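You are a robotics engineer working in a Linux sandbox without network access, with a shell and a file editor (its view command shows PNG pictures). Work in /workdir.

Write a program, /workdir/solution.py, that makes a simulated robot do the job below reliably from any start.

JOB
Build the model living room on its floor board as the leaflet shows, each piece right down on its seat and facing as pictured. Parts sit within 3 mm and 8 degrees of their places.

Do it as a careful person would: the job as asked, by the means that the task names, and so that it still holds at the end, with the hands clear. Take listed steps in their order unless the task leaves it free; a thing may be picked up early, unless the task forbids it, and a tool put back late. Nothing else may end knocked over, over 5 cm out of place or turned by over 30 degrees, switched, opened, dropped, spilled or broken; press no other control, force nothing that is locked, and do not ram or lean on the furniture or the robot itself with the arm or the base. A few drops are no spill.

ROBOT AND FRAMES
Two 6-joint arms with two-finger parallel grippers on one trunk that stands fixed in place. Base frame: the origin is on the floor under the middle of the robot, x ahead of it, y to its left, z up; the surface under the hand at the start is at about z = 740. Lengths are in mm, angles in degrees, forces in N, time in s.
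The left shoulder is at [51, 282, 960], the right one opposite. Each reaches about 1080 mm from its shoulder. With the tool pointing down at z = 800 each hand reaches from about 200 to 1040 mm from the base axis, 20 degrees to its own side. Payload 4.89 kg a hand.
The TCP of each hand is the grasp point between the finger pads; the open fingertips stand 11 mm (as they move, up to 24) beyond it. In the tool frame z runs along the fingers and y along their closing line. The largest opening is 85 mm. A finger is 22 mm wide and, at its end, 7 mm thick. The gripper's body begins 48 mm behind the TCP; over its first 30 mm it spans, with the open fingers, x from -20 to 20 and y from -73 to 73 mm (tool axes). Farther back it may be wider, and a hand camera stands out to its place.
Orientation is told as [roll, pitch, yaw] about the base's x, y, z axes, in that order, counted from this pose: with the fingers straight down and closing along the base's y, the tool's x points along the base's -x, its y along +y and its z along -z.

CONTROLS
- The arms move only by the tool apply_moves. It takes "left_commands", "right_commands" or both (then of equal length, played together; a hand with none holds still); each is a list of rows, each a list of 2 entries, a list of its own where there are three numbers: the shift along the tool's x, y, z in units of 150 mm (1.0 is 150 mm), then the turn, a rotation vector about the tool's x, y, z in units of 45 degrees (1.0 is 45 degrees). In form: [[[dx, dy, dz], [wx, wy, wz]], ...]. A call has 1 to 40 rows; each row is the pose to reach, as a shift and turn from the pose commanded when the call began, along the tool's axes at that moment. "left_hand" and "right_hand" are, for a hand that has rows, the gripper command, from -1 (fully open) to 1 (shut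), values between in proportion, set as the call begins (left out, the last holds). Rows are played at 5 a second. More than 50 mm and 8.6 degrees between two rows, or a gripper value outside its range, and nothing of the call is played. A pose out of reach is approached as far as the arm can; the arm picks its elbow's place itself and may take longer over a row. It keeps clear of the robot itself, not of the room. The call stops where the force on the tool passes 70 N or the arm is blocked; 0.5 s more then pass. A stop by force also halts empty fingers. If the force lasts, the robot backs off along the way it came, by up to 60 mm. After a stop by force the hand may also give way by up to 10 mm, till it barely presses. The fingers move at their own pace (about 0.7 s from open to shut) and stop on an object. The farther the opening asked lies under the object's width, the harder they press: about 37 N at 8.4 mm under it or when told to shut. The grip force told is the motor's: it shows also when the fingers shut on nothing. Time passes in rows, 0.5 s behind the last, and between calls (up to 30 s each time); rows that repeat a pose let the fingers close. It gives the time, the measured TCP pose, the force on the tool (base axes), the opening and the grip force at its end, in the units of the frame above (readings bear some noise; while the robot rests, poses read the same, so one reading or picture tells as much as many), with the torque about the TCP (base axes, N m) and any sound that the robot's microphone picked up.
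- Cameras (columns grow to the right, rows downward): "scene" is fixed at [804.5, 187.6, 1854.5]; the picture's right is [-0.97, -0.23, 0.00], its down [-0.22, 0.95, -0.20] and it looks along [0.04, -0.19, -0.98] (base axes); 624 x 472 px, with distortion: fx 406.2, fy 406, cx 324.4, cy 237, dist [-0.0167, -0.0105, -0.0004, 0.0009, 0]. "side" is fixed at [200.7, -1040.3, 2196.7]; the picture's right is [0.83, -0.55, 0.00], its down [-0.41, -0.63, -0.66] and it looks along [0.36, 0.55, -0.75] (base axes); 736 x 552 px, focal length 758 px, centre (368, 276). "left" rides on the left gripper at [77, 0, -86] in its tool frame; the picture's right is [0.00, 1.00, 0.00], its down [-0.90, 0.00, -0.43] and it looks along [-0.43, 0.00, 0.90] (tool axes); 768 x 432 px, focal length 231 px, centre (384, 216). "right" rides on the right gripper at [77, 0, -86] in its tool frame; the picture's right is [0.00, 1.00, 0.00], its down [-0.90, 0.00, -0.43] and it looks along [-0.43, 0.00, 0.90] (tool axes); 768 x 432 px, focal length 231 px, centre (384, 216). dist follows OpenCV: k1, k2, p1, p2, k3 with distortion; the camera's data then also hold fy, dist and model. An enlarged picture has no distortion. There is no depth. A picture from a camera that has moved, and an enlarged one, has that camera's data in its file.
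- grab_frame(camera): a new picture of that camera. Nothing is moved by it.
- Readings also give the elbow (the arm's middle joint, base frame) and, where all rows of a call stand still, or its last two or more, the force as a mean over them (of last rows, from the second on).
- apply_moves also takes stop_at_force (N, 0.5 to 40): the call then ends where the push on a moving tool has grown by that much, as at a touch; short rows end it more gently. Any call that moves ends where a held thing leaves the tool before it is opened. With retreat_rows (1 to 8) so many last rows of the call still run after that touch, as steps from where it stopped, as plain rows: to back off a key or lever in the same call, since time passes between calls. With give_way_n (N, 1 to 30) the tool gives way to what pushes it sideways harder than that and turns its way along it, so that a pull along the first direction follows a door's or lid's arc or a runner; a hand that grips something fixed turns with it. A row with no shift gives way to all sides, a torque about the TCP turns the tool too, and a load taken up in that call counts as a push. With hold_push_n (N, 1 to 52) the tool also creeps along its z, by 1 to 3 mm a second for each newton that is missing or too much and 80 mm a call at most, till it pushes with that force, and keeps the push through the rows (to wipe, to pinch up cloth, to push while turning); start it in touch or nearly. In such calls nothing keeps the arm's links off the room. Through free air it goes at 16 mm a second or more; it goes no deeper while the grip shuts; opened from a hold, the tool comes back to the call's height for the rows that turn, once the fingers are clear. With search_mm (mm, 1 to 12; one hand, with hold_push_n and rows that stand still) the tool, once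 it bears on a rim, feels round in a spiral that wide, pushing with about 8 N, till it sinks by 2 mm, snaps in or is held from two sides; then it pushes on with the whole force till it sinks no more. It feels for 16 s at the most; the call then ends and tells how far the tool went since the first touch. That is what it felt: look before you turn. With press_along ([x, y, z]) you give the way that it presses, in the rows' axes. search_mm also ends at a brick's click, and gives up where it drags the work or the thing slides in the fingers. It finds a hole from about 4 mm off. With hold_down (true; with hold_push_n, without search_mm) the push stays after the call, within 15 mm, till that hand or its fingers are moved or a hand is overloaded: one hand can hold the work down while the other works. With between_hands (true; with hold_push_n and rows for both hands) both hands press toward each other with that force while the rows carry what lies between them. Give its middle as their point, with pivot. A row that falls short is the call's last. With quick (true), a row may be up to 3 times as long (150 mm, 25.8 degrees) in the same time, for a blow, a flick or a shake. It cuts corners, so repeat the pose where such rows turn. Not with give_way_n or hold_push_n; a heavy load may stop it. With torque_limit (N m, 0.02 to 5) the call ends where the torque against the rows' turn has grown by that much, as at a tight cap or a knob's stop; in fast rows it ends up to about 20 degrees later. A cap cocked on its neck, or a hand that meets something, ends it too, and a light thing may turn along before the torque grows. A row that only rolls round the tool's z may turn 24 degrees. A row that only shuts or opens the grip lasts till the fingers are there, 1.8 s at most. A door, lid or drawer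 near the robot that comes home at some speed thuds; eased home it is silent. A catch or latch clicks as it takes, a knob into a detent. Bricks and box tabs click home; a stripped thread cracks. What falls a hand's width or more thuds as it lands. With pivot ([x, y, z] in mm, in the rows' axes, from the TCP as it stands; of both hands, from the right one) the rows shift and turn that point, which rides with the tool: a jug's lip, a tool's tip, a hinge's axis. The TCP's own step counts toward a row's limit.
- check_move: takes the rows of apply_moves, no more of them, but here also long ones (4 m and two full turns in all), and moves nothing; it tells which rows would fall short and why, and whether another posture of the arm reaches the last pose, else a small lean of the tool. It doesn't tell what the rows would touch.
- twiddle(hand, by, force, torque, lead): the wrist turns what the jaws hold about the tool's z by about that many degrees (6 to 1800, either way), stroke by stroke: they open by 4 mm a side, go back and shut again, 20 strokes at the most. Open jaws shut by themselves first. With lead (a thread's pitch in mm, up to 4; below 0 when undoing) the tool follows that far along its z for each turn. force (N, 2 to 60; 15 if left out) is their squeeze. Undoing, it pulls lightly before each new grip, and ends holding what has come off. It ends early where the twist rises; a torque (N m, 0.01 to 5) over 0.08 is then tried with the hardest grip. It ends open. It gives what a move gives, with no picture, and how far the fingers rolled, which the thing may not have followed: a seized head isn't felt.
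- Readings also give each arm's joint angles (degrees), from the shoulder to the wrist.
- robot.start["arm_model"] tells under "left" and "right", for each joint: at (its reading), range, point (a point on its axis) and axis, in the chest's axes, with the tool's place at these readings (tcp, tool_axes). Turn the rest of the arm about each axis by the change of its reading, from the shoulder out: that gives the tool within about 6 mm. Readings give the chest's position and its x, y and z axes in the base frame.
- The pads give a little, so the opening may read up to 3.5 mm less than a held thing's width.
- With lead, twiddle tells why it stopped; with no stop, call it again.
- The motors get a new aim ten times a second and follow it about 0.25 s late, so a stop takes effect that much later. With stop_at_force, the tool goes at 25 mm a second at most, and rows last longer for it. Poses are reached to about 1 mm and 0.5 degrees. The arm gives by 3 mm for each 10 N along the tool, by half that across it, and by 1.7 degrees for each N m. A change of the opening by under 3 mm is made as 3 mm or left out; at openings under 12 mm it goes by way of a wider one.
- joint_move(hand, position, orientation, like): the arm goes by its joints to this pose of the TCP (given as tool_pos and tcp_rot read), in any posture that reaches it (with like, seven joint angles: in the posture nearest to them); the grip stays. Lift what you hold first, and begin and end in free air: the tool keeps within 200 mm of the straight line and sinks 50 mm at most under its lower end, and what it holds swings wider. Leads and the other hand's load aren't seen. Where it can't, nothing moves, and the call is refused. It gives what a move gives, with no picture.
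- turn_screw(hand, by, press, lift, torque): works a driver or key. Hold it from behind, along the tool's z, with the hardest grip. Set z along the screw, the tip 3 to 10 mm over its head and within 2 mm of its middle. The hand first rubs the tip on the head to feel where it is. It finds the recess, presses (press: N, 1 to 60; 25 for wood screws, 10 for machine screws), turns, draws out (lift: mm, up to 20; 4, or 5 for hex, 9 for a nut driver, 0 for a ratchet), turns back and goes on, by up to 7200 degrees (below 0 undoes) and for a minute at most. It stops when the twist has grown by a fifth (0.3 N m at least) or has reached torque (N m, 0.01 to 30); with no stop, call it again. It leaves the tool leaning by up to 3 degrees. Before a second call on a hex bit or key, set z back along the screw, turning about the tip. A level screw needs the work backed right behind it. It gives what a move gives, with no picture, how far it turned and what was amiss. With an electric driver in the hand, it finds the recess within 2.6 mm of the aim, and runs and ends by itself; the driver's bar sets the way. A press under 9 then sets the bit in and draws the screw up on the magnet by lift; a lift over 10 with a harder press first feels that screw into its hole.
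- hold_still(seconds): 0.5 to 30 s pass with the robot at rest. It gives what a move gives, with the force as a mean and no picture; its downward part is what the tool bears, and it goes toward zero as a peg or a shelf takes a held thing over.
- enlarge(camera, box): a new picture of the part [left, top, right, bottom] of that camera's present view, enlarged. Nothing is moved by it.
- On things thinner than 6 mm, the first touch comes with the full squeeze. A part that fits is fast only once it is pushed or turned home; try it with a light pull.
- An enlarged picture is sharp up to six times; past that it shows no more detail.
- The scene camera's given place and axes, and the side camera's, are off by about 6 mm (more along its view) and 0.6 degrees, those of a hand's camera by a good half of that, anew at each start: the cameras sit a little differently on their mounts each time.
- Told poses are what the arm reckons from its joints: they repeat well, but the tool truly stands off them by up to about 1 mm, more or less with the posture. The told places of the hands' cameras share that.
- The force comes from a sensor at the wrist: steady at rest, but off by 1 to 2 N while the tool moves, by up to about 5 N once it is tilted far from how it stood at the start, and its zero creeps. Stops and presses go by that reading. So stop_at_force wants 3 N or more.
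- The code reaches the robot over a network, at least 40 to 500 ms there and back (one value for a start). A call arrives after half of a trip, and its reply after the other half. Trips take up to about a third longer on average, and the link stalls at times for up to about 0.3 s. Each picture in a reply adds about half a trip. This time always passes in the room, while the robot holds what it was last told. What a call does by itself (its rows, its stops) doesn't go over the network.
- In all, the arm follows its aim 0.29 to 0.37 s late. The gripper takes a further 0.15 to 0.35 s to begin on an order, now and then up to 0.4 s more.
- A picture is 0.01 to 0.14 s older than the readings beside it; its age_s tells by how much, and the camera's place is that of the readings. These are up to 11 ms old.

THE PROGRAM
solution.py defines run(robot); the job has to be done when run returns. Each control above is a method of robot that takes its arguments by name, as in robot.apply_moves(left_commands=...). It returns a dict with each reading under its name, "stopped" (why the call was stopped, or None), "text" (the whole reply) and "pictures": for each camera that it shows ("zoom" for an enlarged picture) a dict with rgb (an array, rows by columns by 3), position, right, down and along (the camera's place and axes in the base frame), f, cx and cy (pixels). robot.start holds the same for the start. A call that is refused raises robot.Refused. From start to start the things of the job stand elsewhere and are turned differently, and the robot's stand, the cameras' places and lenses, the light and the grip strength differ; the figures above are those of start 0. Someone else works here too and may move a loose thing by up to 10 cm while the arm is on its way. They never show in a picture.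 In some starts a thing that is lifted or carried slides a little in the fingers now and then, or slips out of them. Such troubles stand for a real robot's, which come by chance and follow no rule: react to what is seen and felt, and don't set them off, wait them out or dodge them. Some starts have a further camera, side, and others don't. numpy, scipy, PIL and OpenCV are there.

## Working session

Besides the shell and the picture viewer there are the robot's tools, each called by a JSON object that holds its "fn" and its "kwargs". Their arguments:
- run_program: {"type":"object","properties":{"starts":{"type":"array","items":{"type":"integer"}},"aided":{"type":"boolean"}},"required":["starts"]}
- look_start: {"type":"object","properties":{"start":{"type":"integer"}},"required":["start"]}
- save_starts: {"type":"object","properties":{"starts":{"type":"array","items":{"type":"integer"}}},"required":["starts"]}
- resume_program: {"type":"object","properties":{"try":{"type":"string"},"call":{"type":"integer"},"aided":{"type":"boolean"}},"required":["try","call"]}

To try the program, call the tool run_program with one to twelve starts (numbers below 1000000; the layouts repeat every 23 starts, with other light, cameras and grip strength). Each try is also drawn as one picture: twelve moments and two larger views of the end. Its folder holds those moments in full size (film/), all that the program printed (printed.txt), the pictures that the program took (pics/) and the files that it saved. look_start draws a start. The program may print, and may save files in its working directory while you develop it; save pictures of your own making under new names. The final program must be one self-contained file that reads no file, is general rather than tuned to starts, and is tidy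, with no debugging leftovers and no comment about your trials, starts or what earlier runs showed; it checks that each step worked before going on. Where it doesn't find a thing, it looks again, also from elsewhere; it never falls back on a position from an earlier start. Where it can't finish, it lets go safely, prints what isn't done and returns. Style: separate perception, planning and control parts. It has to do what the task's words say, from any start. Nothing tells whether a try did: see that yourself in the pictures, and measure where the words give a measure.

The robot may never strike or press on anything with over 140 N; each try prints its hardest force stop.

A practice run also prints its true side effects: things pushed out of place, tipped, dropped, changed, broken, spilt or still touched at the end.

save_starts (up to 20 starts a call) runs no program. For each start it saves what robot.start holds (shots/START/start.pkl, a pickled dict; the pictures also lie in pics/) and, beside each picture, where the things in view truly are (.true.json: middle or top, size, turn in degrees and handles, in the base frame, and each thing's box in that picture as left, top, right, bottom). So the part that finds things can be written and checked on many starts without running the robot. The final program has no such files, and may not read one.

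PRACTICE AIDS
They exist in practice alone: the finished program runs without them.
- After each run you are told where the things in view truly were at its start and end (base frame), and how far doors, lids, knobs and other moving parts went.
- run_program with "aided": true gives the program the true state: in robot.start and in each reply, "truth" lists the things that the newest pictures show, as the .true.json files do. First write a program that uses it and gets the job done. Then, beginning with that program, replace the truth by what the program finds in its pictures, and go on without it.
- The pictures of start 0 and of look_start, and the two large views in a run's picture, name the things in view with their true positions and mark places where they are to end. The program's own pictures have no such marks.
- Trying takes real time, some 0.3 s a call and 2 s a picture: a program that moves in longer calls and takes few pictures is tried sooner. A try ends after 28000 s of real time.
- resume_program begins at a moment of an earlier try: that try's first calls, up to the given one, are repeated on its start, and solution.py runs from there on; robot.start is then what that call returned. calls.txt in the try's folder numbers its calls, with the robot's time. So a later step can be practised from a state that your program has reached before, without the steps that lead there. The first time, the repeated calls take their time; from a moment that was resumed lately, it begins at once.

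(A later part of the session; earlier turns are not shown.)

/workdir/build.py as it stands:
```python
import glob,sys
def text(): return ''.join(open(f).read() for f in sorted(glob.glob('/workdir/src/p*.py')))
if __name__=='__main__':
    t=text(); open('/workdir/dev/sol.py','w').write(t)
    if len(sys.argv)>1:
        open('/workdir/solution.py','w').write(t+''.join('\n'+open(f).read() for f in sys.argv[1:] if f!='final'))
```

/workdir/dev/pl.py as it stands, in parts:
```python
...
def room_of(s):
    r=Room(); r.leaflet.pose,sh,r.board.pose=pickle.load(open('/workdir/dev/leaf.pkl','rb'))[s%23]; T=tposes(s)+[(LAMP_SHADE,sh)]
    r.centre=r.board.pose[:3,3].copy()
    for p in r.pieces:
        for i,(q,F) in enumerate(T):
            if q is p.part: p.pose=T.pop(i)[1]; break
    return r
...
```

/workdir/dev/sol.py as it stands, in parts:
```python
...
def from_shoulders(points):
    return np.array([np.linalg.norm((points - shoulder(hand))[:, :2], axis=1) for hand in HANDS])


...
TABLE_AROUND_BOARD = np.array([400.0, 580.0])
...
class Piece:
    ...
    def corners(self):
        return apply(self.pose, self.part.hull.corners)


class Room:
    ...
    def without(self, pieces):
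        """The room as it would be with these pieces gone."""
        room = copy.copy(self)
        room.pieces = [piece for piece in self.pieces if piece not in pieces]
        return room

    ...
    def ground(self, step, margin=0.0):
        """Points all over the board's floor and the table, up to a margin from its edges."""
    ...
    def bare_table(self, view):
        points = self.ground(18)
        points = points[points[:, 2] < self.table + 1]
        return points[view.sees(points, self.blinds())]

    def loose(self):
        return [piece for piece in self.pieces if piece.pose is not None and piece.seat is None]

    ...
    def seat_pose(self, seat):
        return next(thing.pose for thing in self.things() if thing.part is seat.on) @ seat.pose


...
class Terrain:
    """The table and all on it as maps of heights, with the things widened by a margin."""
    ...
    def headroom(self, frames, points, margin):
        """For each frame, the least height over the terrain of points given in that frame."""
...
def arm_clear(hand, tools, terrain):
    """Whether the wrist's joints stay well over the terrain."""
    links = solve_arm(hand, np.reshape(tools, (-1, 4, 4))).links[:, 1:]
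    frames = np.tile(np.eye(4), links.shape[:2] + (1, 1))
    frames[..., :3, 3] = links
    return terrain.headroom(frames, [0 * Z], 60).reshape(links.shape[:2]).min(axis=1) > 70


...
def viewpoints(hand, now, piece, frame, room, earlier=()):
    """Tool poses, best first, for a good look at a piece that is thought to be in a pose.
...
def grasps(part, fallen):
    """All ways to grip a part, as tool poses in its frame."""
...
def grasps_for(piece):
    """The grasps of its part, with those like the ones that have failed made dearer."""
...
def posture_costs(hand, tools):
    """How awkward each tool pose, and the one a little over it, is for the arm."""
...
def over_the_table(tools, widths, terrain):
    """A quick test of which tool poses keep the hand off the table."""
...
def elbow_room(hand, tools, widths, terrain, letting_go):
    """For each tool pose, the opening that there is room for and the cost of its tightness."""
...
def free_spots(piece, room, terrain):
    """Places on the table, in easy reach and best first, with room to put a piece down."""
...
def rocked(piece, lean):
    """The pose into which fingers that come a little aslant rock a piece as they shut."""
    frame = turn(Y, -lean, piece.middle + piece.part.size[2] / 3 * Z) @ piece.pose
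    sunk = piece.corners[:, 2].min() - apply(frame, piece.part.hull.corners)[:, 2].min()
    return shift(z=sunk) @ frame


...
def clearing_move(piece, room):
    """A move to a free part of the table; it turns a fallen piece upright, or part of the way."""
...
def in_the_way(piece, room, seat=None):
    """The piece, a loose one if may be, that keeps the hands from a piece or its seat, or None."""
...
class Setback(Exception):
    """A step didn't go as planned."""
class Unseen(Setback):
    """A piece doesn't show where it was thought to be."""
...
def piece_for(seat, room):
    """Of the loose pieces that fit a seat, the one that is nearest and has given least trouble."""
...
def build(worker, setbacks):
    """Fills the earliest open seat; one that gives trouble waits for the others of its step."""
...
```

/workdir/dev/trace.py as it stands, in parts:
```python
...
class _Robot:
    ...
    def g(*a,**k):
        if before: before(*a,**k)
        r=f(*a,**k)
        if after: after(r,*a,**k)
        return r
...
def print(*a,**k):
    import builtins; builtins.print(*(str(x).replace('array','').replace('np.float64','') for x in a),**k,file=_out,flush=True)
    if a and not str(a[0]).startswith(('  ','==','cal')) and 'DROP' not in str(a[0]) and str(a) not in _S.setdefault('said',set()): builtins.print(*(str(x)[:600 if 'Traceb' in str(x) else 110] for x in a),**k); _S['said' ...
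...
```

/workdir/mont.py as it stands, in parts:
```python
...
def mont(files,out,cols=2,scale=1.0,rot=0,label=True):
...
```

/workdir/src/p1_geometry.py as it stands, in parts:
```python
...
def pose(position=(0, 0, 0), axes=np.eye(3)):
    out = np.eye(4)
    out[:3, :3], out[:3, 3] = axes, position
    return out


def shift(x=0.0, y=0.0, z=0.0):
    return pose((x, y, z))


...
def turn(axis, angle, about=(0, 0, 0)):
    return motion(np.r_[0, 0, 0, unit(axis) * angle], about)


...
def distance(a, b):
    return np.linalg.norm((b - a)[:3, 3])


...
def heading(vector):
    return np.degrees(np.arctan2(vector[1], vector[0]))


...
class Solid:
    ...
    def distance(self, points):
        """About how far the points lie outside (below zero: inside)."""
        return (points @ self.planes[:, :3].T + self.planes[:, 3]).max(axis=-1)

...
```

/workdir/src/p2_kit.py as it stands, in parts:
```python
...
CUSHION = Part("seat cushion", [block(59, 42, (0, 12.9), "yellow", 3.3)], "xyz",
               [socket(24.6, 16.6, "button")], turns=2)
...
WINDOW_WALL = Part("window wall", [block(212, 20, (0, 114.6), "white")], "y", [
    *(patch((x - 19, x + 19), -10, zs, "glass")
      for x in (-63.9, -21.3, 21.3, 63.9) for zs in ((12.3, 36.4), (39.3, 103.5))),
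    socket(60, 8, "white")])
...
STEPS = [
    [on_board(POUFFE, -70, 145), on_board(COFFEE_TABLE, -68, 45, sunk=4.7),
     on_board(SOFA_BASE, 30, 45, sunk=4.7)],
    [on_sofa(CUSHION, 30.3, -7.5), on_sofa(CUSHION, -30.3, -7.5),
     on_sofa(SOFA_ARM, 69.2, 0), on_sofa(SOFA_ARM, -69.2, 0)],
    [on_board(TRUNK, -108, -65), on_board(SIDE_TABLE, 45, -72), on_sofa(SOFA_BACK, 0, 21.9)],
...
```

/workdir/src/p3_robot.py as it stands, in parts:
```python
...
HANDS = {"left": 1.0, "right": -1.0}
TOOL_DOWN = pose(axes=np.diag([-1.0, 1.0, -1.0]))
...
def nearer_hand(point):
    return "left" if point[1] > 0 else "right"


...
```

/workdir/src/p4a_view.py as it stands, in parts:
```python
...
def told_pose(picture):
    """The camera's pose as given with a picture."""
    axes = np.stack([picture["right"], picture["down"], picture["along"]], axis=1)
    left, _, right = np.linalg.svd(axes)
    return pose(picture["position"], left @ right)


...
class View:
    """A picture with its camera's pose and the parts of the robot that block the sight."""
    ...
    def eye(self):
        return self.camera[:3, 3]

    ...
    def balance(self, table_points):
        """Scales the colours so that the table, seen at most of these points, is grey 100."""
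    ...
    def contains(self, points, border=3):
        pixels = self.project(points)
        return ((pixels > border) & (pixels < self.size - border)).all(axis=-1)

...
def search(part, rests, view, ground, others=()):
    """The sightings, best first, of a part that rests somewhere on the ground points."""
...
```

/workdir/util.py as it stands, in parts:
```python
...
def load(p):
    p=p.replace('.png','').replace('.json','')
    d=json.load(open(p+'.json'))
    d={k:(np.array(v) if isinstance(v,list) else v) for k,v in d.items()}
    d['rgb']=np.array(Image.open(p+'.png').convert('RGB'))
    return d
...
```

View /workdir/runs/021_start68/film.png

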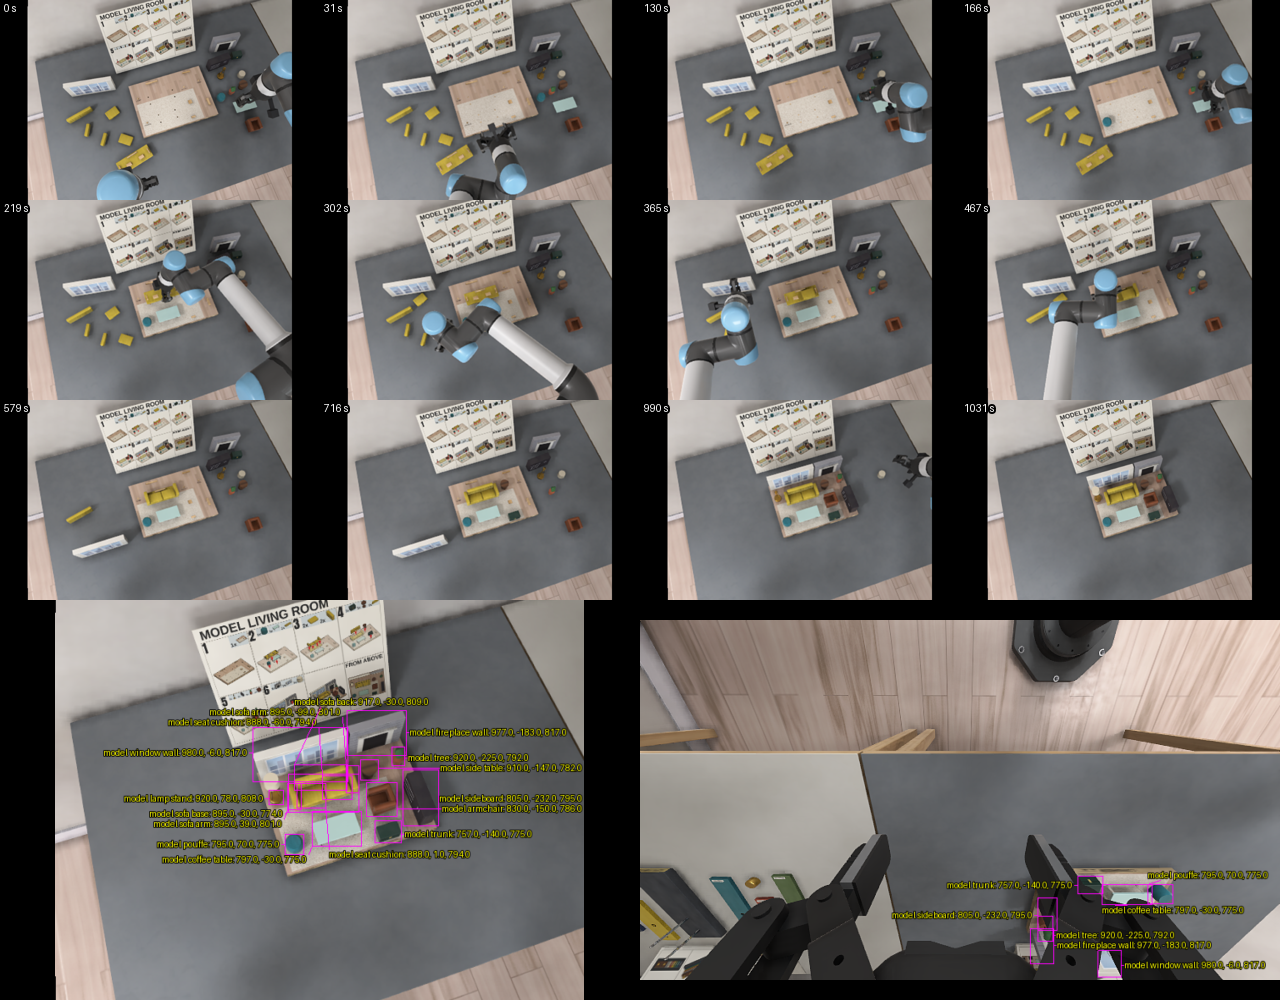

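```bash
cd /workdir && cp solution.py tmp/solution_021.py && ls runs/021_start68 runs/021_start68/film && ls runs/021_start68/pics | wc -l && head -5 runs/021_start68/calls.txt | cut -c1-300 && cat dev/rv.py && cat mont.py
```

```text
runs/021_start68:
calls.txt
film
film.png
pics
printed.txt
solution.py

runs/021_start68/film:
00_0s.png
01_31s.png
02_130s.png
03_166s.png
04_219s.png
05_302s.png
06_365s.png
07_467s.png
08_579s.png
09_716s.png
10_990s.png
11_1031s.png
598
1 3.1 s apply_moves
2 6.0 s apply_moves
3 6.3 s grab_frame
4 6.7 s enlarge
5 7.0 s enlarge
from dv import *
import glob,json
def rdir(r): return '/workdir/runs/%03d_start%s'%(int(r.split('_')[0]),r.split('_')[1])
def rlog(r): return pickle.load(open(rdir(r)+'/log.pkl','rb'))
@functools.cache
def rfiles(r):
    base=next((e[1] for e in rlog(r)[:3] if e[0]=='base'),0); num=lambda g:int(g.split('/')[-1].split('_')[0])
    return sorted((g for g in glob.glob(f'{rdir(r)}/pics/*.png') if num(g)>base),key=num)
def rpic(r,n):
    f=rfiles(r)[n-1]; j=json.load(open(f[:-4]+'.json'))
    j['rgb']=np.array(Image.open(f).convert('RGB')); j['file']=f; return j
def rview(r,n,log=None):
    log=log or rlog(r); es=[e for e in log if e[0]=='fit' and e[4]==n]; p=rpic(r,n)
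    return View(p,es[-1][5] if es else told_pose(p)),es
ALL=dict(PARTS,**{'floor board':BOARD,'leaflet':LEAFLET})
def rroom(e):
    room=Room(); L=list(e[6]['things'])
    for t in [room.board,room.leaflet]+room.pieces:
        for i,(n,F) in enumerate(L):
            if n==t.part.name: t.pose=L.pop(i)[1]; break
    if room.board.pose is not None: room.centre=room.board.pose[:3,3].copy()
    return room
if __name__=='__main__':
    ims=[]; crop='-c' in sys.argv; raw='-r' in sys.argv; logs={}
    for a in sys.argv[1:]:
        if a[0]=='-': continue
        if ':' in a: r,a=a.split(':')
        if r not in logs: logs[r]=rlog(r)
        v,es=rview(r,int(a),logs[r]); es=[e for e in es if e[1]!='board'] or es
        ims.append(overlay(v,[] if raw else [(ALL[e[2]],e[3]) for e in es[-1:]],crop=crop and not raw and bool(es),sp=2.5))
    n=len(ims); cols=1 if n==1 else 2 if n<5 else 3; w={1:1000,2:640,3:480}[cols]
    sheet(ims,cols,w,w*9//16)
def overview(r,n=1,L=None):
    L=L or rlog(r); whole=rpic(r,n); tiles=[]
    for k in range(n+1,n+14):
        p=rpic(r,k)
        if 'zoom' not in p['file'] or np.linalg.norm(np.subtract(p['position'],whole['position']))>1: break
        tiles.append(p)
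    es=[e for e in L if e[0]=='fit' and e[1] in('search','near') and e[2]!='floor board' and np.linalg.norm(e[5][:3,3]-whole['position'])<80 and e[4]>=n]
    v=View(mosaic(whole,tiles,2.5),told_pose(whole)); room=rroom(es[0]); v.balance((Room() if n==1 else room).bare_table(v)); v.camera=es[0][5]
    return v,room
def handview(r,e):
    """the view of a logged fit, with screens and balance"""
    room=rroom(e); p=rpic(r,e[4]); tool,gap=min(e[6]['arms'].values(),key=lambda a:distance(a[0],e[5])); sc=[(hand_solids(round(gap)),tool)]
    v=View(p,e[5],sc)
    if 'zoom' not in p['file']: v.balance(room.bare_table(v)); return v,room
    w=View(rpic(r,e[4]-1),e[5],sc); w.balance(room.bare_table(w))
    grid=(lattice(0.45,0.05)[:,:2]+0.5)*v.size; iw=(grid-v.centre)*w.focal/v.focal+w.centre
    v.rgb*=np.median((sample(w.rgb,iw)+1)/(sample(v.rgb,grid)+1),axis=0); return v,room
def piece_of(room,e,F): return min((t for t in room.things() if t.part.name==e[2]),key=lambda t:distance(t.pose,F))
import sys
from PIL import Image, ImageDraw
def mont(files,out,cols=2,scale=1.0,rot=0,label=True):
    ims=[Image.open(f).convert('RGB') for f in files]
    if rot: ims=[i.rotate(rot,expand=True) for i in ims]
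    ims=[i.resize((int(i.width*scale),int(i.height*scale)),Image.LANCZOS) for i in ims]
    w=max(i.width for i in ims);h=max(i.height for i in ims)
    rows=(len(ims)+cols-1)//cols
    W=Image.new('RGB',(w*cols,h*rows))
    for k,i in enumerate(ims):
        if label: ImageDraw.Draw(i).text((2,2),files[k].split('/')[-1],fill=(255,0,255))
        W.paste(i,(w*(k%cols),h*(k//cols)))
    W.save(out)
if __name__=='__main__':
    mont(sys.argv[5:],sys.argv[1],int(sys.argv[2]),float(sys.argv[3]),int(sys.argv[4]))
```

```bash
cd /workdir && cat > dev/shade.py <<'EOF'
"""last hand close-up of each run: the shade on its stand"""
import sys,glob,json,numpy as np
sys.path.insert(0,'/workdir')
from mont import mont
fs=[]
for d in sys.argv[1:]:
    P=sorted(glob.glob(d+'/pics/*.png'),key=lambda g:int(g.split('/')[-1].split('_')[0]))
    fs.append([p for p in P if 'zoom' in p and json.load(open(p[:-4]+'.json'))['position'][2]<1300][-1])
print(fs)
from PIL import Image
w=Image.open(fs[0]).width
mont(fs,'/workdir/tmp/a.png',3 if len(fs)>4 else 2,(500 if len(fs)>4 else 640)/w)
EOF
python3 dev/shade.py runs/021_start* && sed -n 130,300p runs/021_start68/calls.txt | awk '{printf "%s:%s:%s ", $1,$2,substr($4,1,2)}'; echo; cat dev/resume.py; cat dev/trace.py
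```

```text
['runs/021_start61/pics/546_zoom.png', 'runs/021_start62/pics/459_zoom.png', 'runs/021_start68/pics/582_zoom.png', 'runs/021_start72/pics/512_zoom.png', 'runs/021_start78/pics/515_zoom.png', 'runs/021_start90/pics/457_zoom.png']
130:313.4:en 131:317.3:ap 132:319.2:ap 133:320.8:ap 134:321.1:gr 135:321.5:en 136:327.1:ap 137:331.9:ap 138:332.1:gr 139:332.5:en 140:336.3:ap 141:336.5:gr 142:336.9:en 143:340.1:ap 144:340.4:gr 145:340.8:en 146:345.6:ap 147:345.8:gr 148:346.2:en 149:346.6:en 150:346.9:en 151:347.3:en 152:347.7:en 153:348.1:en 154:348.5:en 155:348.9:en 156:349.2:en 157:357.0:ap 158:357.3:gr 159:357.7:en 160:361.6:ap 161:361.8:gr 162:362.2:en 163:365.3:ap 164:365.6:gr 165:366.0:en 166:370.8:ap 167:371.0:gr 168:371.6:en 169:371.9:en 170:372.3:en 171:372.7:en 172:373.1:en 173:373.5:en 174:373.9:en 175:374.2:en 176:374.6:en 177:381.9:ap 178:382.1:gr 179:382.5:en 180:386.2:ap 181:386.5:gr 182:386.9:en 183:390.0:ap 184:390.4:gr 185:390.8:en 186:395.5:ap 187:395.8:gr 188:396.2:en 189:396.6:en 190:396.9:en 191:397.3:en 192:397.7:en 193:398.1:en 194:398.5:en 195:398.9:en 196:399.2:en 197:405.5:ap 198:405.8:gr 199:406.1:en 200:412.2:ap 201:419.4:ap 202:419.6:gr 203:420.0:en 204:423.2:ap 205:425.2:ap 206:426.7:ap 207:426.9:gr 208:431.8:ap 209:432.1:gr 210:432.6:en 211:434.4:ap 212:434.6:gr 213:435.1:en 214:439.4:ap 215:441.3:ap 216:442.9:ap 217:443.1:gr 218:443.6:en 219:448.6:ap 220:452.3:ap 221:452.5:gr 222:452.9:en 223:455.5:ap 224:455.7:gr 225:456.1:en 226:459.3:ap 227:461.2:ap 228:462.8:ap 229:463.0:gr 230:466.8:ap 231:467.1:gr 232:467.5:en 233:471.4:ap 234:473.4:ap 235:474.9:ap 236:475.2:gr 237:475.6:en 238:478.2:ap 239:478.5:gr 240:478.9:en 241:483.0:ap 242:483.2:gr 243:483.6:en 244:486.8:ap 245:487.1:gr 246:487.5:en 247:493.9:ap 248:494.1:gr 249:496.9:ap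 250:498.9:ap 251:501.4:ap 252:503.6:ap 253:505.1:ap 254:505.3:gr 255:509.7:ap 256:509.9:gr 257:513.9:ap 258:515.8:ap 259:517.3:ap 260:520.0:ap 261:520.3:gr 262:520.7:en 263:523.0:ap 264:523.2:gr 265:523.6:en 266:526.4:ap 267:529.2:ap 268:530.7:ap 269:531.2:gr 270:533.4:ap 271:533.6:gr 272:534.1:en 273:537.5:ap 274:539.4:ap 275:541.0:ap 276:544.5:ap 277:544.7:gr 278:545.1:en 279:549.9:ap 280:550.2:gr 281:550.6:en 282:553.3:ap 283:555.5:ap 284:557.0:ap 285:557.2:gr 286:560.7:ap 287:560.9:gr 288:561.4:en 289:564.1:ap 290:564.3:gr 291:564.7:en 292:569.1:ap 293:571.0:ap 294:572.6:ap 295:572.8:gr 296:573.3:en 297:579.1:ap 298:583.3:ap 299:583.5:gr 300:583.9:en 
# resume.py RUN CALL [extra files]: solution.py that starts with the state known at that call
from rv import *
import re,subprocess
r,call=sys.argv[1],int(sys.argv[2]); n=0; last=None; cal=None
for e in rlog(r):
    if e[0]=='call':
        n+=1
        if n>call: break
    elif e[0]=='fit': last=e
    elif e[0]=='cal': cal=e[1]
    elif e[0]=='base': n=e[1]
if cal is None:
    l=next(l for l in open(rdir(r)+'/trace.txt') if l.startswith('cal')); g=[np.array(x.split(),float) for x in re.findall(r'\[([^\]]*)\]',l)[1:4]]
    cal=({'left':motion(g[0]),'right':motion(g[1])},{'left':g[2],'right':-g[2]})
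things=[(a,F.round(5).tolist()) for a,F in last[6]['things']]
open('/workdir/tmp/state.py','w').write(f'''
def _bearings(w):
    L={things}
    _S['calls']={call}; _S['log'].append(('base',{call})); _S['begun']=1
    for t in [w.room.board,w.room.leaflet]+w.room.pieces:
        for i,(n,F) in enumerate(L):
            if n==t.part.name:
                F=np.array(L.pop(i)[1]); u,_,v=np.linalg.svd(F[:3,:3]); t.pose=pose(F[:3,3],u@v); break
    w.room.centre=w.room.board.pose[:3,3].copy()
    for seat in sum(STEPS,[]):
        for p in w.room.loose():
            if p.part is seat.part and any(t.part is seat.on for t in w.room.things()) and distance(p.pose,w.room.seat_pose(seat))<.2: p.seat=seat
    w.eyes.lenses={{}}
    for c in ('scene','side','left','right'):
        with contextlib.suppress(w.eyes.robot.Refused): w.eyes.lenses[c]=w.eyes.robot.grab_frame(camera=c)['pictures'][c]; w.eyes.mount_error[c]=np.eye(4)
    w.eyes.mount_error.update({{k:np.array(v) for k,v in { {k:v.tolist() for k,v in cal[0].items() if k in HANDS} }.items()}})
    w.eyes.arm_error={{k:np.array(v) for k,v in { {k:v.tolist() for k,v in cal[1].items()} }.items()}}
    _S['log'].append(('cal',(w.eyes.mount_error,w.eyes.arm_error)))
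    for a in w.arms.values(): w.eyes.wide(a); a.set_gap(FULL_GAP)
    if 'experiment' in _G: experiment(w); raise Setback('experiment over')
    w.recover(); w.eyes.align(*next(w.overviews())); w.survey()
Worker.get_bearings=_bearings
''')
subprocess.run(['python3','build.py','dev/trace.py','tmp/state.py']+sys.argv[3:],cwd='/workdir')
# ---- development tracing ----
import pickle as _pk, time as _tm, traceback as _tb
np.set_printoptions(precision=1,suppress=True,linewidth=200,floatmode='fixed')
_S={'n':0,'calls':0,'log':[],'w':None,'truth':{},'last':None}
def _rel(A,B):
    return np.r_[(B-A)[:3,3],turn_between(A,B)]
def _loc(A,B):
    D=inverse(A)@B; return np.r_[D[:3,3],turn_between(np.eye(4),D)]
class _Robot:
    def __init__(s,r): s.r=r; s.start=r.start; s.Refused=r.Refused
    def __getattr__(s,k):
        def call(**kw):
            _S['calls']+=1; rep=getattr(s.r,k)(**kw)
            for p in rep.get('pictures',{}).values(): _S['n']+=1; p['n']=_S['n']
            if rep.get('stopped'): print('   stop:',rep['stopped'][:110]) if 'as much as was asked' not in rep['stopped'] else 0
            if k not in('enlarge','grab_frame'):
                _S['last']=rep
                for l in rep['text'].split('\n'):
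                    if any(w in l.lower() for w in('sound','heard','short','thud','click','search','felt')): print('   text:',l[:200])
            _S['log'].append(('call',k,kw,{a:b for a,b in rep.items() if a!='pictures'}))
            return rep
        return call
_vi=View.__init__
def _vinit(s,picture,camera,screens=()): _vi(s,picture,camera,screens); s.n=picture.get('n',_S['n'])
View.__init__=_vinit
def _note(kind,part,F,view,**kw):
    w=_S['w']; _S['log'].append(('fit',kind,part.name,F,view.n,view.camera.copy(),dict(kw,things=[(t.part.name,t.pose) for t in w.room.things()],arms={h:(a.tool,a.gap) for h,a in w.arms.items()})))
def _wrap(owner,name,after=None,before=None):
    f=owner[name] if isinstance(owner,dict) else getattr(owner,name)
    def g(*a,**k):
        if before: before(*a,**k)
        r=f(*a,**k)
        if after: after(r,*a,**k)
        return r
    owner.__setitem__(name,g) if isinstance(owner,dict) else setattr(owner,name,g)
_G=globals()
def _plan(r,piece,seat,room,*a,**k):
    m,fin=r; p=piece
    if m is None: return print('   no plan',piece.pose[:3,3],piece.pose[2,:3])
    a,b=solve_arm(m.hand,m.take),solve_arm(m.hand,m.target@m.grasp); tip=apply(m.grasp,fingertip(m.width)*Z)
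    print(f'   plan {p.pose[:2,3]} {"" if fin else "VIA "+str(m.target[:2,3])} {m.hand[0]} w{m.width:.0f} o{m.opening:.0f}/{m.release:.0f} tilt{np.degrees(np.arccos(np.clip(-m.grasp[2,2],-1,1))):.0f} tip{tip} skew{angle_between(m.take,p.pose@m.grasp):.0f} lean{np.degrees(np.arccos(min(1,m.target[2,2]))):.0f} sl{a.slack:.0f}/{b.slack:.0f} c{m.cost:.1f}')
_wrap(_G,'plan',lambda *a:(_plan(*a),_S.pop('inplan')),lambda *a:_S.__setitem__('inplan',1))
_wrap(_G,'clearing_move',lambda r,piece,room:_S.get('inplan') or _plan((r,False),piece,None,room) or r and print('     from',piece.pose[2,:3],'to',r.target[2,:3]))
_wrap(_G,'righting_haul',lambda r,piece,room:print('   haul',piece.middle,heading(piece.pose[:3,0]).round(),r and (list(r.holds),apply(r.path[-1],piece.part.middle),heading(r.path[-1][:3,0]).round(),len(r.path))))
def _tum(r,part,guess,points,views,*a):
    for v in views: _note('tumbled',part,r.pose,v,guess=guess)
    print(f'   tumbled p{views[0].n} {part.name} q{r.quality:.2f} sh{r.share:.2f}',apply(r.pose,part.middle),r.pose[2,:3],'lead',apply(guess,part.middle))
_wrap(_G,'find_tumbled',_tum)
def _rw(r,part,s,views,others):
    if len(part.twins)>1 and (not r[1] or not upright(r[0]) or r[0] is not s): print('   way',r[1],r[0][2,:3],f'turned {angle_between(s,r[0]):.0f}',[[m and round(float(m),2) for m in (f(part,r[0]@t,views[0],others) for f in (front_match,socket_match))] for t in part.twins] if part.marks else '')
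_wrap(_G,'right_way_round',_rw)
_wrap(Worker,'both',lambda r,w,*a,**k:print('   both',r and r[:30],*[(a.tool[:3,3],a.force) for a in w.arms.values()]))
_wrap(_G,'attempt',before=lambda w,seat,wary:_S.__setitem__('begun',1) or _pk.dump(_S['log'],open('log.pkl','wb')) or print(f'== {seat.part.name} #{int(not wary)} call {_S["calls"]} t {_S["last"]["time_s"]:.0f} real {_tm.time()-_S["t0"]:.0f}'))
def _near(r,part,guess,view,*a,**k):
    _note('near',part,r.pose,view,guess=guess); print(f'   near p{view.n} {part.name} q{r.quality:.2f} sh{r.share:.2f}',_rel(guess,r.pose)[[0,1,5]])
_wrap(_G,'find_near',_near)
def _held(r,part,guess,pinch,view,*a,**k):
    _note('held',part,r.pose,view,guess=guess,pinch=pinch); print(f'   held p{view.n} s{r.support:.2f} len{r.seen:.0f}',_loc(pinch,r.pose@inverse(guess)@pinch),'gap',[(a.gap,round(a.squeeze)) for a in _S['w'].arms.values() if a.load])
_wrap(_G,'find_held',_held)
for _f in('fit_part','refit'): _wrap(_G,_f,lambda r,*a,**k:_S.__setitem__('fit',r))
def _bc(r,room,view): _S['bc']=r; _S['bcn']=view.n; _note('board',BOARD,_S['fit'].pose,view); print(f'   board s{_S["fit"].support:.2f} len{_S["fit"].seen:.0f}',_rel(room.board.pose,r@room.board.pose)[:3])
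_wrap(_G,'board_correction',_bc)
_wrap(Worker,'lower',lambda r,w,arm,target,*a,**k:print(f'   lower {r:.1f} off',_rel(target,arm.tool@arm.load.pose),'F',arm.force))
_wrap(Worker,'feel_for_seat',lambda r,w,arm,target,*a,**k:print(f'   FEEL {r:.1f} off',_rel(target,arm.tool@arm.load.pose),'F',arm.force))
def _cs(r,w,piece,seat,wide,close):
    if _S.pop('bcn',None)!=wide.n: return
    f=_S['fit']; _note('seat',piece.part,f.pose,close); F=_S['bc']@f.pose; print(f'   SEATED {r} p{close.n} s{f.support:.2f} len{f.seen:.0f}',_rel(nearest_like(piece.part,w.room.seat_pose(seat),F),F))
_wrap(Worker,'check_seated',_cs)
def _cal(r,e,shots): _S['log'].append(('cal',(e.mount_error,e.arm_error))); print('cal',[round(float(s[2].support),2) for s in shots],*[_loc(np.eye(4),e.mount_error[h]) for h in HANDS],e.arm_error['left'],_loc(np.eye(4),e.room.board.pose),f'pads {_S["fit"].support:.2f}')
_wrap(Eyes,'calibrate',_cal)
def _search(r,part,rests,view,*a,**k):
    if r: _note('search',part,r[0].pose,view)
    if not r or r[0].quality<SURE or _S.get('begun'): print(f'   search p{view.n} {part.name} x{len(rests)}',*(f'q{s.quality:.2f} {s.pose[:3,3]} {s.pose[2,:3]}' for s in r[:2]))
_wrap(_G,'search',_search)
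_wrap(Worker,'__init__',lambda r,w,robot:_S.__setitem__('w',w))
_run=run
def run(robot):
    _S['t0']=_tm.time()
    try: _run(_Robot(robot))
    except Exception: print(_tb.format_exc())
    print('end calls',_S['calls'],'pics',_S['n'],'t',_S['last']['time_s'],'real',round(_tm.time()-_S['t0']),'cpu',round(_tm.process_time()))
    _pk.dump(_S['log'],open('log.pkl','wb'))
_out=open('trace.txt','w')
def print(*a,**k):
    import builtins; builtins.print(*(str(x).replace('array','').replace('np.float64','') for x in a),**k,file=_out,flush=True)
    if a and not str(a[0]).startswith(('  ','==','cal')) and 'DROP' not in str(a[0]) and str(a) not in _S.setdefault('said',set()): builtins.print(*(str(x)[:600 if 'Traceb' in str(x) else 110] for x in a),**k); _S['said'].add(str(a))
_wrap(_G,'follow_board',lambda r,room,view,radius:r and print('   BOARD moved',radius,room.board.pose[:3,3],heading(room.board.pose[:3,0]).round(1)))
```

View /workdir/tmp/a.png

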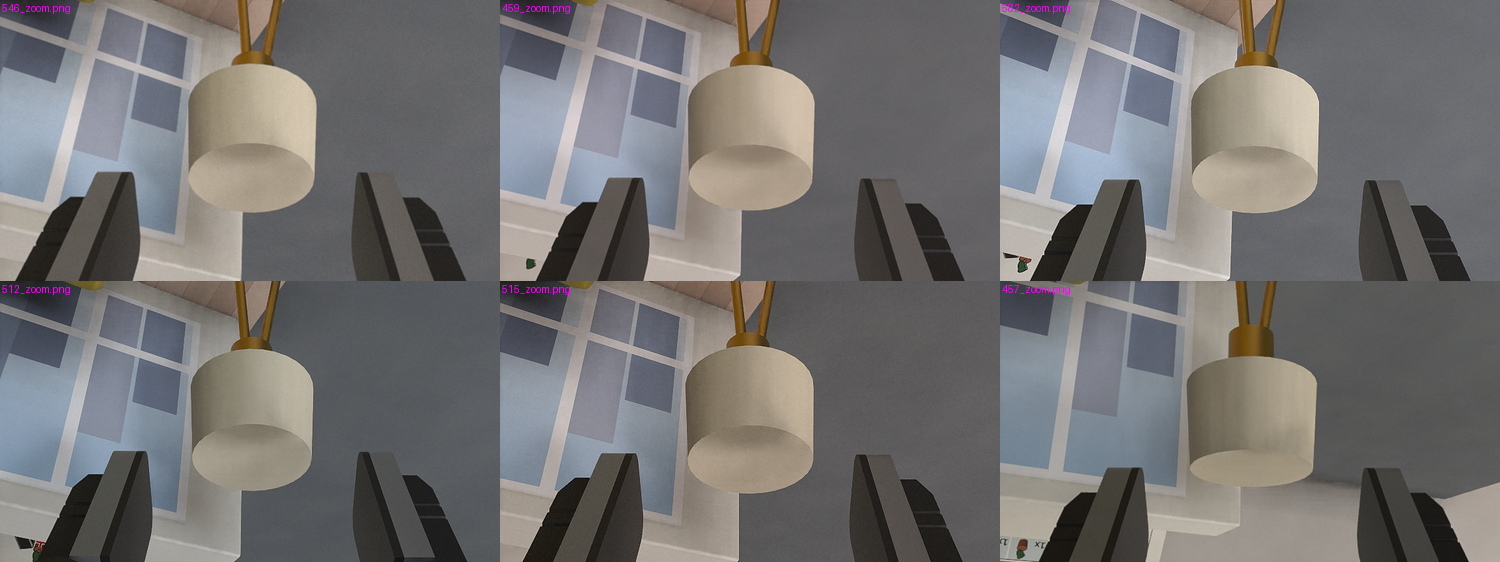

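```bash
cd /workdir && ls runs/021_start68/pics | grep png | sed -n 62,84p | tr '\n' ' '; echo; cat dev/dv.py | head -60; grep -h -B3 -A12 "has been moved" runs/01[4-7]_start*/trace.txt | grep -E "plan|has been moved" | cut -c1-90 | head -50
```

```text
123_zoom.png 124_zoom.png 125_zoom.png 126_zoom.png 128_left.png 131_left.png 133_left.png 136_left.png 137_zoom.png 139_left.png 140_zoom.png 144_right.png 145_zoom.png 149_right.png 151_right.png 152_zoom.png 157_right.png 158_zoom.png 161_left.png 162_zoom.png 165_left.png 166_zoom.png 168_left.png 
import sys,pickle,time,os; sys.path.insert(0,'/workdir'); sys.path.insert(0,'/workdir/dev')
os.environ['OPENBLAS_NUM_THREADS']='1'
from sol import *
import sol,util
from PIL import Image
np.set_printoptions(precision=2,suppress=True,linewidth=170)
PARTS={s.part.name:s.part for st in STEPS for s in st}
def tposes(s): return [(PARTS[t['name'][6:]],pose(t['centre'][:2]+[740])@turn(Z,t['yaw'])@shift(0,3.4*('fire' in t['name'])-.7*('chair' in t['name']))) for t in util.truth(s)]
def overlay(view,items,k=2,gamma=.8,sp=1.5,crop=False):
    im=view.rgb*(255/np.percentile(view.rgb,99.5)); im=cv2.resize((255*(np.clip(im,0,255)/255)**gamma).astype(np.uint8),None,fx=k,fy=k,interpolation=cv2.INTER_CUBIC); al=[]
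    for n,(part,F) in enumerate(items):
        uv=view.project(apply(F,outline(part,F,view,sp)[0]))*k; al.append(uv)
        for u,v in uv: cv2.circle(im,(int(u*8-4),int(v*8-4)),6,(255,0,255),-1,cv2.LINE_AA,3)
    if crop and len(al[0]):
        uv=al[0]; a=np.maximum(uv.min(0)-20*k,0).astype(int);b=(uv.max(0)+20*k).astype(int); im=im[a[1]:b[1],a[0]:b[0]]
    return im
def sheet(ims,cols,w,h=None,out='/workdir/tmp/a.png'):
    h=h or w; W=np.zeros((h*((len(ims)+cols-1)//cols),w*cols,3),np.uint8)
    for i,im in enumerate(ims):
        k=min(w/im.shape[1],h/im.shape[0]); im=cv2.resize(im,None,fx=k,fy=k,interpolation=cv2.INTER_AREA if k<1 else cv2.INTER_CUBIC)[:h,:w]; W[i//cols*h:,i%cols*w:][:im.shape[0],:im.shape[1]]=im
    Image.fromarray(W).save(out)
   plan [684.9 225.6]  r w42 o60/53 tilt0 tip[-13.5   0.0   3.4] skew0 lean0 sl37/24 c2.6
seat cushion: it has been moved
   plan [817.5 233.3] VIA [714.8 285.9] l w42 o60/53 tilt0 tip[0.0 0.0 3.4] skew0 lean0 sl
   plan [ 655.6 -389.6] VIA [ 654.7 -374.7] r w56 o74/67 tilt50 tip[-0.0 -7.5 38.2] skew0 
armchair: it has been moved
   plan [ 655.0 -389.5] VIA [ 654.7 -374.7] r w56 o74/67 tilt50 tip[-0.0 -7.5 38.2] skew0 
armchair: it has been moved
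   plan [743.2 220.9]  l w58 o76/69 tilt20 tip[ 0.0  0.0 20.6] skew0 lean0 sl271/15 c1.9
sofa base: it has been moved
   plan [722.3 309.1]  l w58 o76/69 tilt20 tip[ 0.0  0.0 20.6] skew0 lean0 sl298/15 c1.9
```

```bash
cd /workdir/dev && cat > m68.py <<'EOF'
from pl import *
import json,glob
r=room_of(22)
for n in (161,165,168):
    f=f'/workdir/runs/021_start68/pics/{n}_left.png'; j=json.load(open(f[:-4]+'.json')); j['rgb']=np.array(Image.open(f).convert('RGB'))
    v=View(j,told_pose(j)); v.balance(r.bare_table(v)); g=r.ground(3); g=g[v.contains(g)&(g[:,1]>130)]
    print(n,[(s.pose[:3,3],heading(s.pose[:3,0]).round(),round(s.quality,2)) for s in search(CUSHION,[np.eye(4)],v,g)[:2]])
print([(p.part.name,p.pose[:2,3]) for p in r.pieces if p.pose[1,3]>0])
EOF
python3 m68.py
```

```text
161 [(array([977.02, 247.35, 740.  ]), np.float64(115.0), np.float64(0.39))]
165 [(array([976.87, 247.13, 740.  ]), np.float64(115.0), np.float64(0.4))]
168 [(array([978.75, 247.04, 740.  ]), np.float64(116.0), np.float64(0.49))]
[('sofa base', array([654., 168.])), ('seat cushion', array([753., 184.])), ('seat cushion', array([893., 211.])), ('sofa arm', array([847., 338.])), ('sofa arm', array([783., 276.])), ('sofa back', array([925., 354.])), ('window wall', array([1030.,  271.]))]
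```

```bash
cd /workdir/dev && cat > mv.py <<'EOF'
"""offline: the job's logic with a perfect worker; one piece is moved by somebody"""
from pl import *
class Done(Exception): pass
class W:
    def __init__(s,room,goal,V=0): s.room,s.goal,s.log,s.V=room,goal,[],V
    def say(s,t): s.log.append(t); s.V and print('  ',t,flush=True)
    def look_at(s,p,F):
        h=nearer_hand(F[:3,3])
        if next(viewpoints(h,shift(420,480*HANDS[h],1050)@TOOL_DOWN,p,F,s.room),None) is None: raise Unseen('no view')
        return None,None
    def check_seated(s,*a): return False
    def inspect(s,*a): return True
    def use(s,h): return h
    def pick_up(s,arm,p,m): s.p=p; p.seat=None
    def set_down(s,arm,m): s.say(f'{s.p.part.name}>{m.target[:2,3].round().astype(int)} c{m.cost:.0f}'+'T'*bool(m.tipping)); s.p.pose=m.target
    def mount(s,arm,m,seat):
        s.say(f'{s.p.part.name} seat c{m.cost:.0f}'); s.p.pose=s.room.seat_pose(seat); s.p.seat=seat
        if s.p is s.goal: raise Done
        return True
    def recover(s): s.say('SETBACK')
    def survey(s): pass
def room_at(L,k):
    """the room as it is when seat k is next; gives room, piece"""
    r=room_of(L); seats=sum(STEPS,[])
    for i,seat in enumerate(seats):
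        ps=[p for p in r.loose() if p.part is seat.part]
        if not ps: continue
        p=min(ps,key=lambda p:distance(p.pose,r.seat_pose(seat)))
        if i==k: return r,p
        p.pose,p.seat=r.seat_pose(seat),seat
    return r,None
def play(r,p,V=0):
    w=W(r,p,V); sol.print=lambda *a:None
    try: build(w,(Setback,)); ok=False
    except Done: ok=True
    return ok,w.log
if __name__=='__main__':
    r,p=room_at(22,4); p.pose=pose((977,247,740))@turn(Z,115); print(play(r,p,1)[0])
    r,p=room_at(22,4); p.pose=pose((977,247,740))@turn(Z,115); b=in_the_way(p,r); print(b and b.part.name)
    wall=[q for q in r.pieces if q.part is WINDOW_WALL][0]
    print(free_spots(wall,r,Terrain(r,wall)),clearing_move(wall,r),in_the_way(wall,r))
EOF
time python3 mv.py
```

```text
   SETBACK
   SETBACK
   SETBACK
   sofa arm seat c3
   sofa arm seat c2
   window wall>[746 288] c1T
   seat cushion>[866 228] c4
   seat cushion seat c4
True
window wall
[] None None
real	0m21.969s
user	0m21.157s
sys	0m0.795s
```

```bash
cd /workdir/dev && cat > mc.py <<'EOF'
from mv import *
import sol
class Fail(Exception): pass
def case(n):
    g=np.random.default_rng(n)
    while True:
        L,k=int(g.integers(23)),int(g.integers(17)); r,p=room_at(L,k)
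        if p is None: continue
        a,d=g.uniform(-np.pi,np.pi),g.uniform(50,100); old=p.pose[:2,3].copy()
        p.pose=shift(d*np.cos(a),d*np.sin(a))@p.pose@turn(Z,g.uniform(-10,10))
        if (Terrain(r,p).headroom(p.pose,p.part.cloud*[1,1,0],8)>-1).all() and (np.abs(p.corners-r.centre)[:,:2]<TABLE_AROUND_BOARD-15).all(): return r,p,L,k,old
def run_case(n,V=0):
    r,p,L,k,old=case(n); step={id(s):i for i,st in enumerate(STEPS) for s in st}; mine=step[id(sum(STEPS,[])[k])]; at=p.pose[:2,3].copy(); t=time.time()
    att=sol.attempt; cnt=[0]
    def guarded(w,seat,wary):
        if step[id(seat)]>mine: raise Fail
        key=(id(seat),tuple(q.pose.tobytes() for q in r.pieces if q.pose is not None),tuple(q.attempts//2 for q in r.loose() if q.part is seat.part)[1:] and id(piece_for(seat,r)))
        if key in seen: piece_for(seat,r).attempts+=1; raise Setback('again')
        seen.add(key); return att(w,seat,wary)
    seen=set(); sol.attempt=guarded; w=W(r,p,V); sol.print=lambda *a:None
    try: build(w,(Setback,)); ok=False
    except Done: ok=True
    except Fail: ok=False
    sol.attempt=att
    print(n,'ok' if ok else 'FAIL',f'L{L}',p.part.name,old.round().astype(int),at.round().astype(int),f'r{from_shoulders(np.r_[at,0][None]).min():.0f} {time.time()-t:.0f}s |','; '.join(w.log).replace('SETBACK; ','!').replace('SETBACK','!'),flush=True)
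if __name__=='__main__':
    V='-v' in sys.argv
    for a in sys.argv[1:]:
        if a[0]!='-':
            for n in (range(*map(int,a.split(':'))) if ':' in a else [int(a)]): run_case(n,V)
EOF
(timeout 1700 python3 mc.py 0:400:2 > ../tmp/mc0.txt 2>&1 &) ; timeout 1700 python3 mc.py 1:400:2 > ../tmp/mc1.txt 2>&1; cat ../tmp/mc[01].txt | wc -l
```

```text
330
```

```bash
cd /workdir; cat tmp/mc[01].txt | wc -l; grep -hE "FAIL|!|Error" tmp/mc[01].txt | cut -c1-200; tail -n 3 tmp/mc0.txt | cut -c1-150
```

```text
400
206 FAIL L12 fireplace wall [1074 -406] [1151 -470] r1092 10s | !!!window wall seat c8; lamp shade seat c1; !!!
260 FAIL L21 window wall [1120  370] [1150  450] r1091 12s | !!!lamp shade seat c2; !!!
340 FAIL L1 fireplace wall [1072 -387] [1154 -353] r1096 14s | !!!window wall>[866 283] c1T; window wall seat c7; lamp shade seat c1; !!!
366 FAIL L8 window wall [1051  295] [1142  296] r1089 12s | !!!lamp shade seat c1; !!!
386 FAIL L12 window wall [1087  256] [1171  282] r1119 13s | !!!lamp shade seat c1; !!!
125 FAIL L10 fireplace wall [1092 -405] [1162 -407] r1102 12s | !!!window wall>[867 312] c1T; window wall seat c7; lamp shade seat c1; !!!
165 FAIL L13 trunk [1064 -471] [1142 -430] r1082 16s | !!!side table seat c0; sofa back>[868 375] c1; sofa back seat c2; !!!
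303 FAIL L9 seat cushion [938 205] [1016  160] r991 11s | !!seat cushion>[685 225] c2; seat cushion seat c3; !!!sofa arm seat c3; sofa arm seat c2; !!!
394 ok L6 armchair [ 766 -517] [ 698 -549] r651 0s | armchair seat c2
396 ok L14 sofa arm [782 360] [760 273] r715 1s | sofa arm seat c3
398 ok L20 armchair [ 724 -516] [ 795 -532] r744 0s | armchair seat c2
```

```bash
cd /workdir/dev && cat > d303.py <<'EOF'
from mc import *
r,p,L,k,old=case(int(sys.argv[1])); print(heading(p.pose[:3,0]), r.leaflet.corners[:,:2].min(0), r.leaflet.corners[:,:2].max(0), heading(r.leaflet.pose[:3,0]))
poses,widths,centres,costs=grasps_for(p); T=Terrain(r,p)
for h in HANDS:
    tools=p.pose@poses; pc=posture_costs(h,tools); ok=np.isfinite(pc); ot=over_the_table(tools,widths,T)
    print(h,len(poses),ok.sum(),(ok&ot).sum())
    i=np.flatnonzero(ok&ot)
    if len(i):
        print(np.unique(np.round(np.degrees(np.arccos(-tools[i,2,2].clip(-1,1))))),np.unique(widths[i]))
        print('all',np.isfinite(elbow_room(h,tools[i],widths[i],T,False)[1]).sum(),'armclear',arm_clear(h,tools[i],T).sum())
        T2=Terrain(r.without(r.pieces),p); print('no pieces',np.isfinite(elbow_room(h,tools[i],widths[i],T2,False)[1]).sum())
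b=in_the_way(p,r); print(b and b.part.name, free_spots(p,r,T)[:3])
if b: print(free_spots(b,r,Terrain(r,b)), bool(clearing_move(b,r)))
EOF
python3 d303.py 303; python3 d303.py 165
```

```text
-85.5215344835365 [1075.85 -342.14] [1246.57   87.39] -87.81451667822456
left 30112 1712 0
right 30112 0 0
None [array([685.44, 224.94, 740.  ]), array([625.44,  74.94, 740.  ]), array([655.44, 404.94, 740.  ])]
-104.14758153371433 [1091.3 -266.4] [1248.09  158.46] -90.3124089410316
left 60512 0 0
right 60512 71 3
[50.] [49.7]
all 0 armclear 3
no pieces 2
None [array([ 867.97, -555.17,  740.  ]), array([ 687.97, -555.17,  740.  ]), array([ 627.97, -285.17,  740.  ])]
```

```bash
cd /workdir/dev && cat > d2.py <<'EOF'
from mc import *
for n in (303,165):
  r,p,L,k,old=case(n); T=Terrain(r,p)
  poses,widths,centres,costs=grasps(p.part,True)
  for lean in (0,2.5,5,8,12):
    h=nearer_hand(p.middle); tools=rocked(p,lean)@poses; pc=posture_costs(h,tools); i=np.flatnonzero(np.isfinite(pc)&over_the_table(tools,widths,T))
    if len(i): i=i[np.isfinite(elbow_room(h,tools[i],widths[i],T,False)[1])]
    print(n,lean,len(i),np.unique(np.round(np.degrees(np.arccos(-tools[i,2,2].clip(-1,1))))),np.unique(widths[i]),costs[i].min() if len(i) else '')
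EOF
python3 d2.py; grep -n "def drag" -A14 sol.py | head -5; cd ..; grep -l "haul.*\['[a-z]*'\]" runs/*/trace.txt; grep -h -A7 "haul.*\['[a-z]*'\]" runs/*/trace.txt | cut -c1-150 | head -30
```

```text
303 0 72 [15. 20. 25. 30.] [59.] 2.5151749178625162
303 2.5 121 [17. 22. 27. 32. 37. 42. 47.] [59.] 2.514646160435476
303 5 181 [15. 20. 25. 30. 35. 40. 45. 50.] [59.] 2.4118088186530082
303 8 257 [13. 18. 23. 28. 33. 38. 43. 48.] [59.] 1.8977328068226365
303 12 358 [17. 22. 27. 32. 37. 42. 47. 52.] [59.] 1.4653780432331498
165 0 0 [] [] 
165 2.5 0 [] [] 
165 5 0 [] [] 
165 8 0 [] [] 
165 12 0 [] [] 
2051:def dragging_haul(piece, target, terrain):
2052-    """A way for one hand's open fingertips to drag a slab over the table to a target, or None."""
2053-    path = glide(piece.part, piece.pose, target, 8, 3)
2054-    if len(path) < 5 or terrain.headroom(np.array(path[3:]), piece.part.cloud, 3).min() < -3:
2055-        return None
runs/015_start47/trace.txt
runs/016_start34/trace.txt
runs/019_start45/trace.txt
runs/019_start51/trace.txt
   haul [1084.8  272.3  750.0] -88.0 (['left'], array([685.5, 284.8, 750.0]), np.float64(-110.0), 51)
   near p30 window wall q0.76 sh1.00 [-3.6  0.4 -0.1]
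   way True [ 0.0 -1.0 -0.0] q0.76 turned 0 [[0.51, 0.45], [None, None], [0.48, None], [None, 0.46]]
   no plan [627.7 304.3 750.0] [ 0.0 -1.0 -0.0]
   haul [681.6 284.9 750.0] -110.0 (['left', 'right'], array([685.5, 284.8, 797.5]), np.float64(-110.0), 28)
   both stopped in row 2 (right hand): (array([735.0, 395.8, 767.4]), array([3.9, 1.3, 0.6])) (array([652.9, 166.1, 767.7]), array([-1.9,  0.3, -0.5])
   both None (array([709.8, 405.5, 810.9]), array([ 2.5, 10.7,  3.9])) (array([628.2, 176.9, 809.4]), array([ -4.1, -12.2,  -1.8]))
   both None (array([712.7, 410.6, 809.6]), array([-2.0, -2.5,  4.4])) (array([624.9, 170.3, 811.0]), array([ 0.0, -0.3, -1.8]))
--
   haul [832.5 222.7 749.8] -92.0 (['left'], ([644.8, 245.9, 749.8]), (-110.0), 25)
   near p428 window wall q0.93 sh1.00 [-0.8  1.5  0.4]
   way True [ 0.0  1.0 -0.0] q0.93 turned 0 [[None, 0.43], [0.06, None], [None, None], [0.07, 0.48]]
   no plan [701.0 227.4 749.8] [ 0.0  1.0 -0.0]
   haul [646.9 246.4 749.8] -109.0 (['left', 'right'], ([644.8, 245.9, 797.1]), (-109.0), 28)
   both stopped in row 2 (right hand): (([675.1, 365.3, 767.9]), ([ 2.0,  0.2, -2.1])) (([594.4, 136.4, 766.6]), ([0.7, 1.4, 0.3]))
   both None (([702.1, 353.8, 810.6]), ([ 2.5, 10.4, -0.2])) (([620.9, 126.4, 810.0]), ([ -4.8, -12.9,   6.5]))
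   both None (([703.0, 361.5, 808.6]), ([-1.8, -0.3, -1.7])) (([618.9, 119.8, 810.2]), ([-1.1, -1.5,  7.0]))
--
   haul [ 895.0 -483.3  759.2] -80.0 (['right'], ([ 704.4, -555.4,  759.2]), (-80.0), 27)
   near p335 fireplace wall q0.40 sh1.00 [21.4  4.2  1.2]
   way False [-0.2  1.0  0.1] turned 0 [[None, None], [0.0, None], [None, None], [0.0, None]]
fireplace wall: it isn't where it was
   near p345 lamp shade q0.43 sh1.00 [-7.5  9.8  0.0]
   search p345 fireplace wall x6 q0.54 [ 660.4 -514.5  806.1] [-1.0  0.0  0.0] q0.52 [ 771.9 -487.9  806.1] [1.0 0.0 0.0]
   way False [0.0 1.0 0.1] turned 0 [[None, None], [0.02, None], [None, None], [-0.0, None]]
   tumbled p346 fireplace wall q0.87 sh1.00 [ 728.1 -553.1  750.7] [0.0 1.0 0.1] lead [ 706.9 -555.8  759.5]
--
   haul [829.9 284.0 750.2] -91.0 (['left'], ([644.4, 264.6, 750.2]), (-110.0), 25)
   near p388 window wall q0.93 sh1.00 [-2.9  0.2  0.0]
   way True [-0.0  1.0 -0.0] turned 0 [[None, 0.45], [0.05, None], [None, None], [0.06, 0.45]]
```

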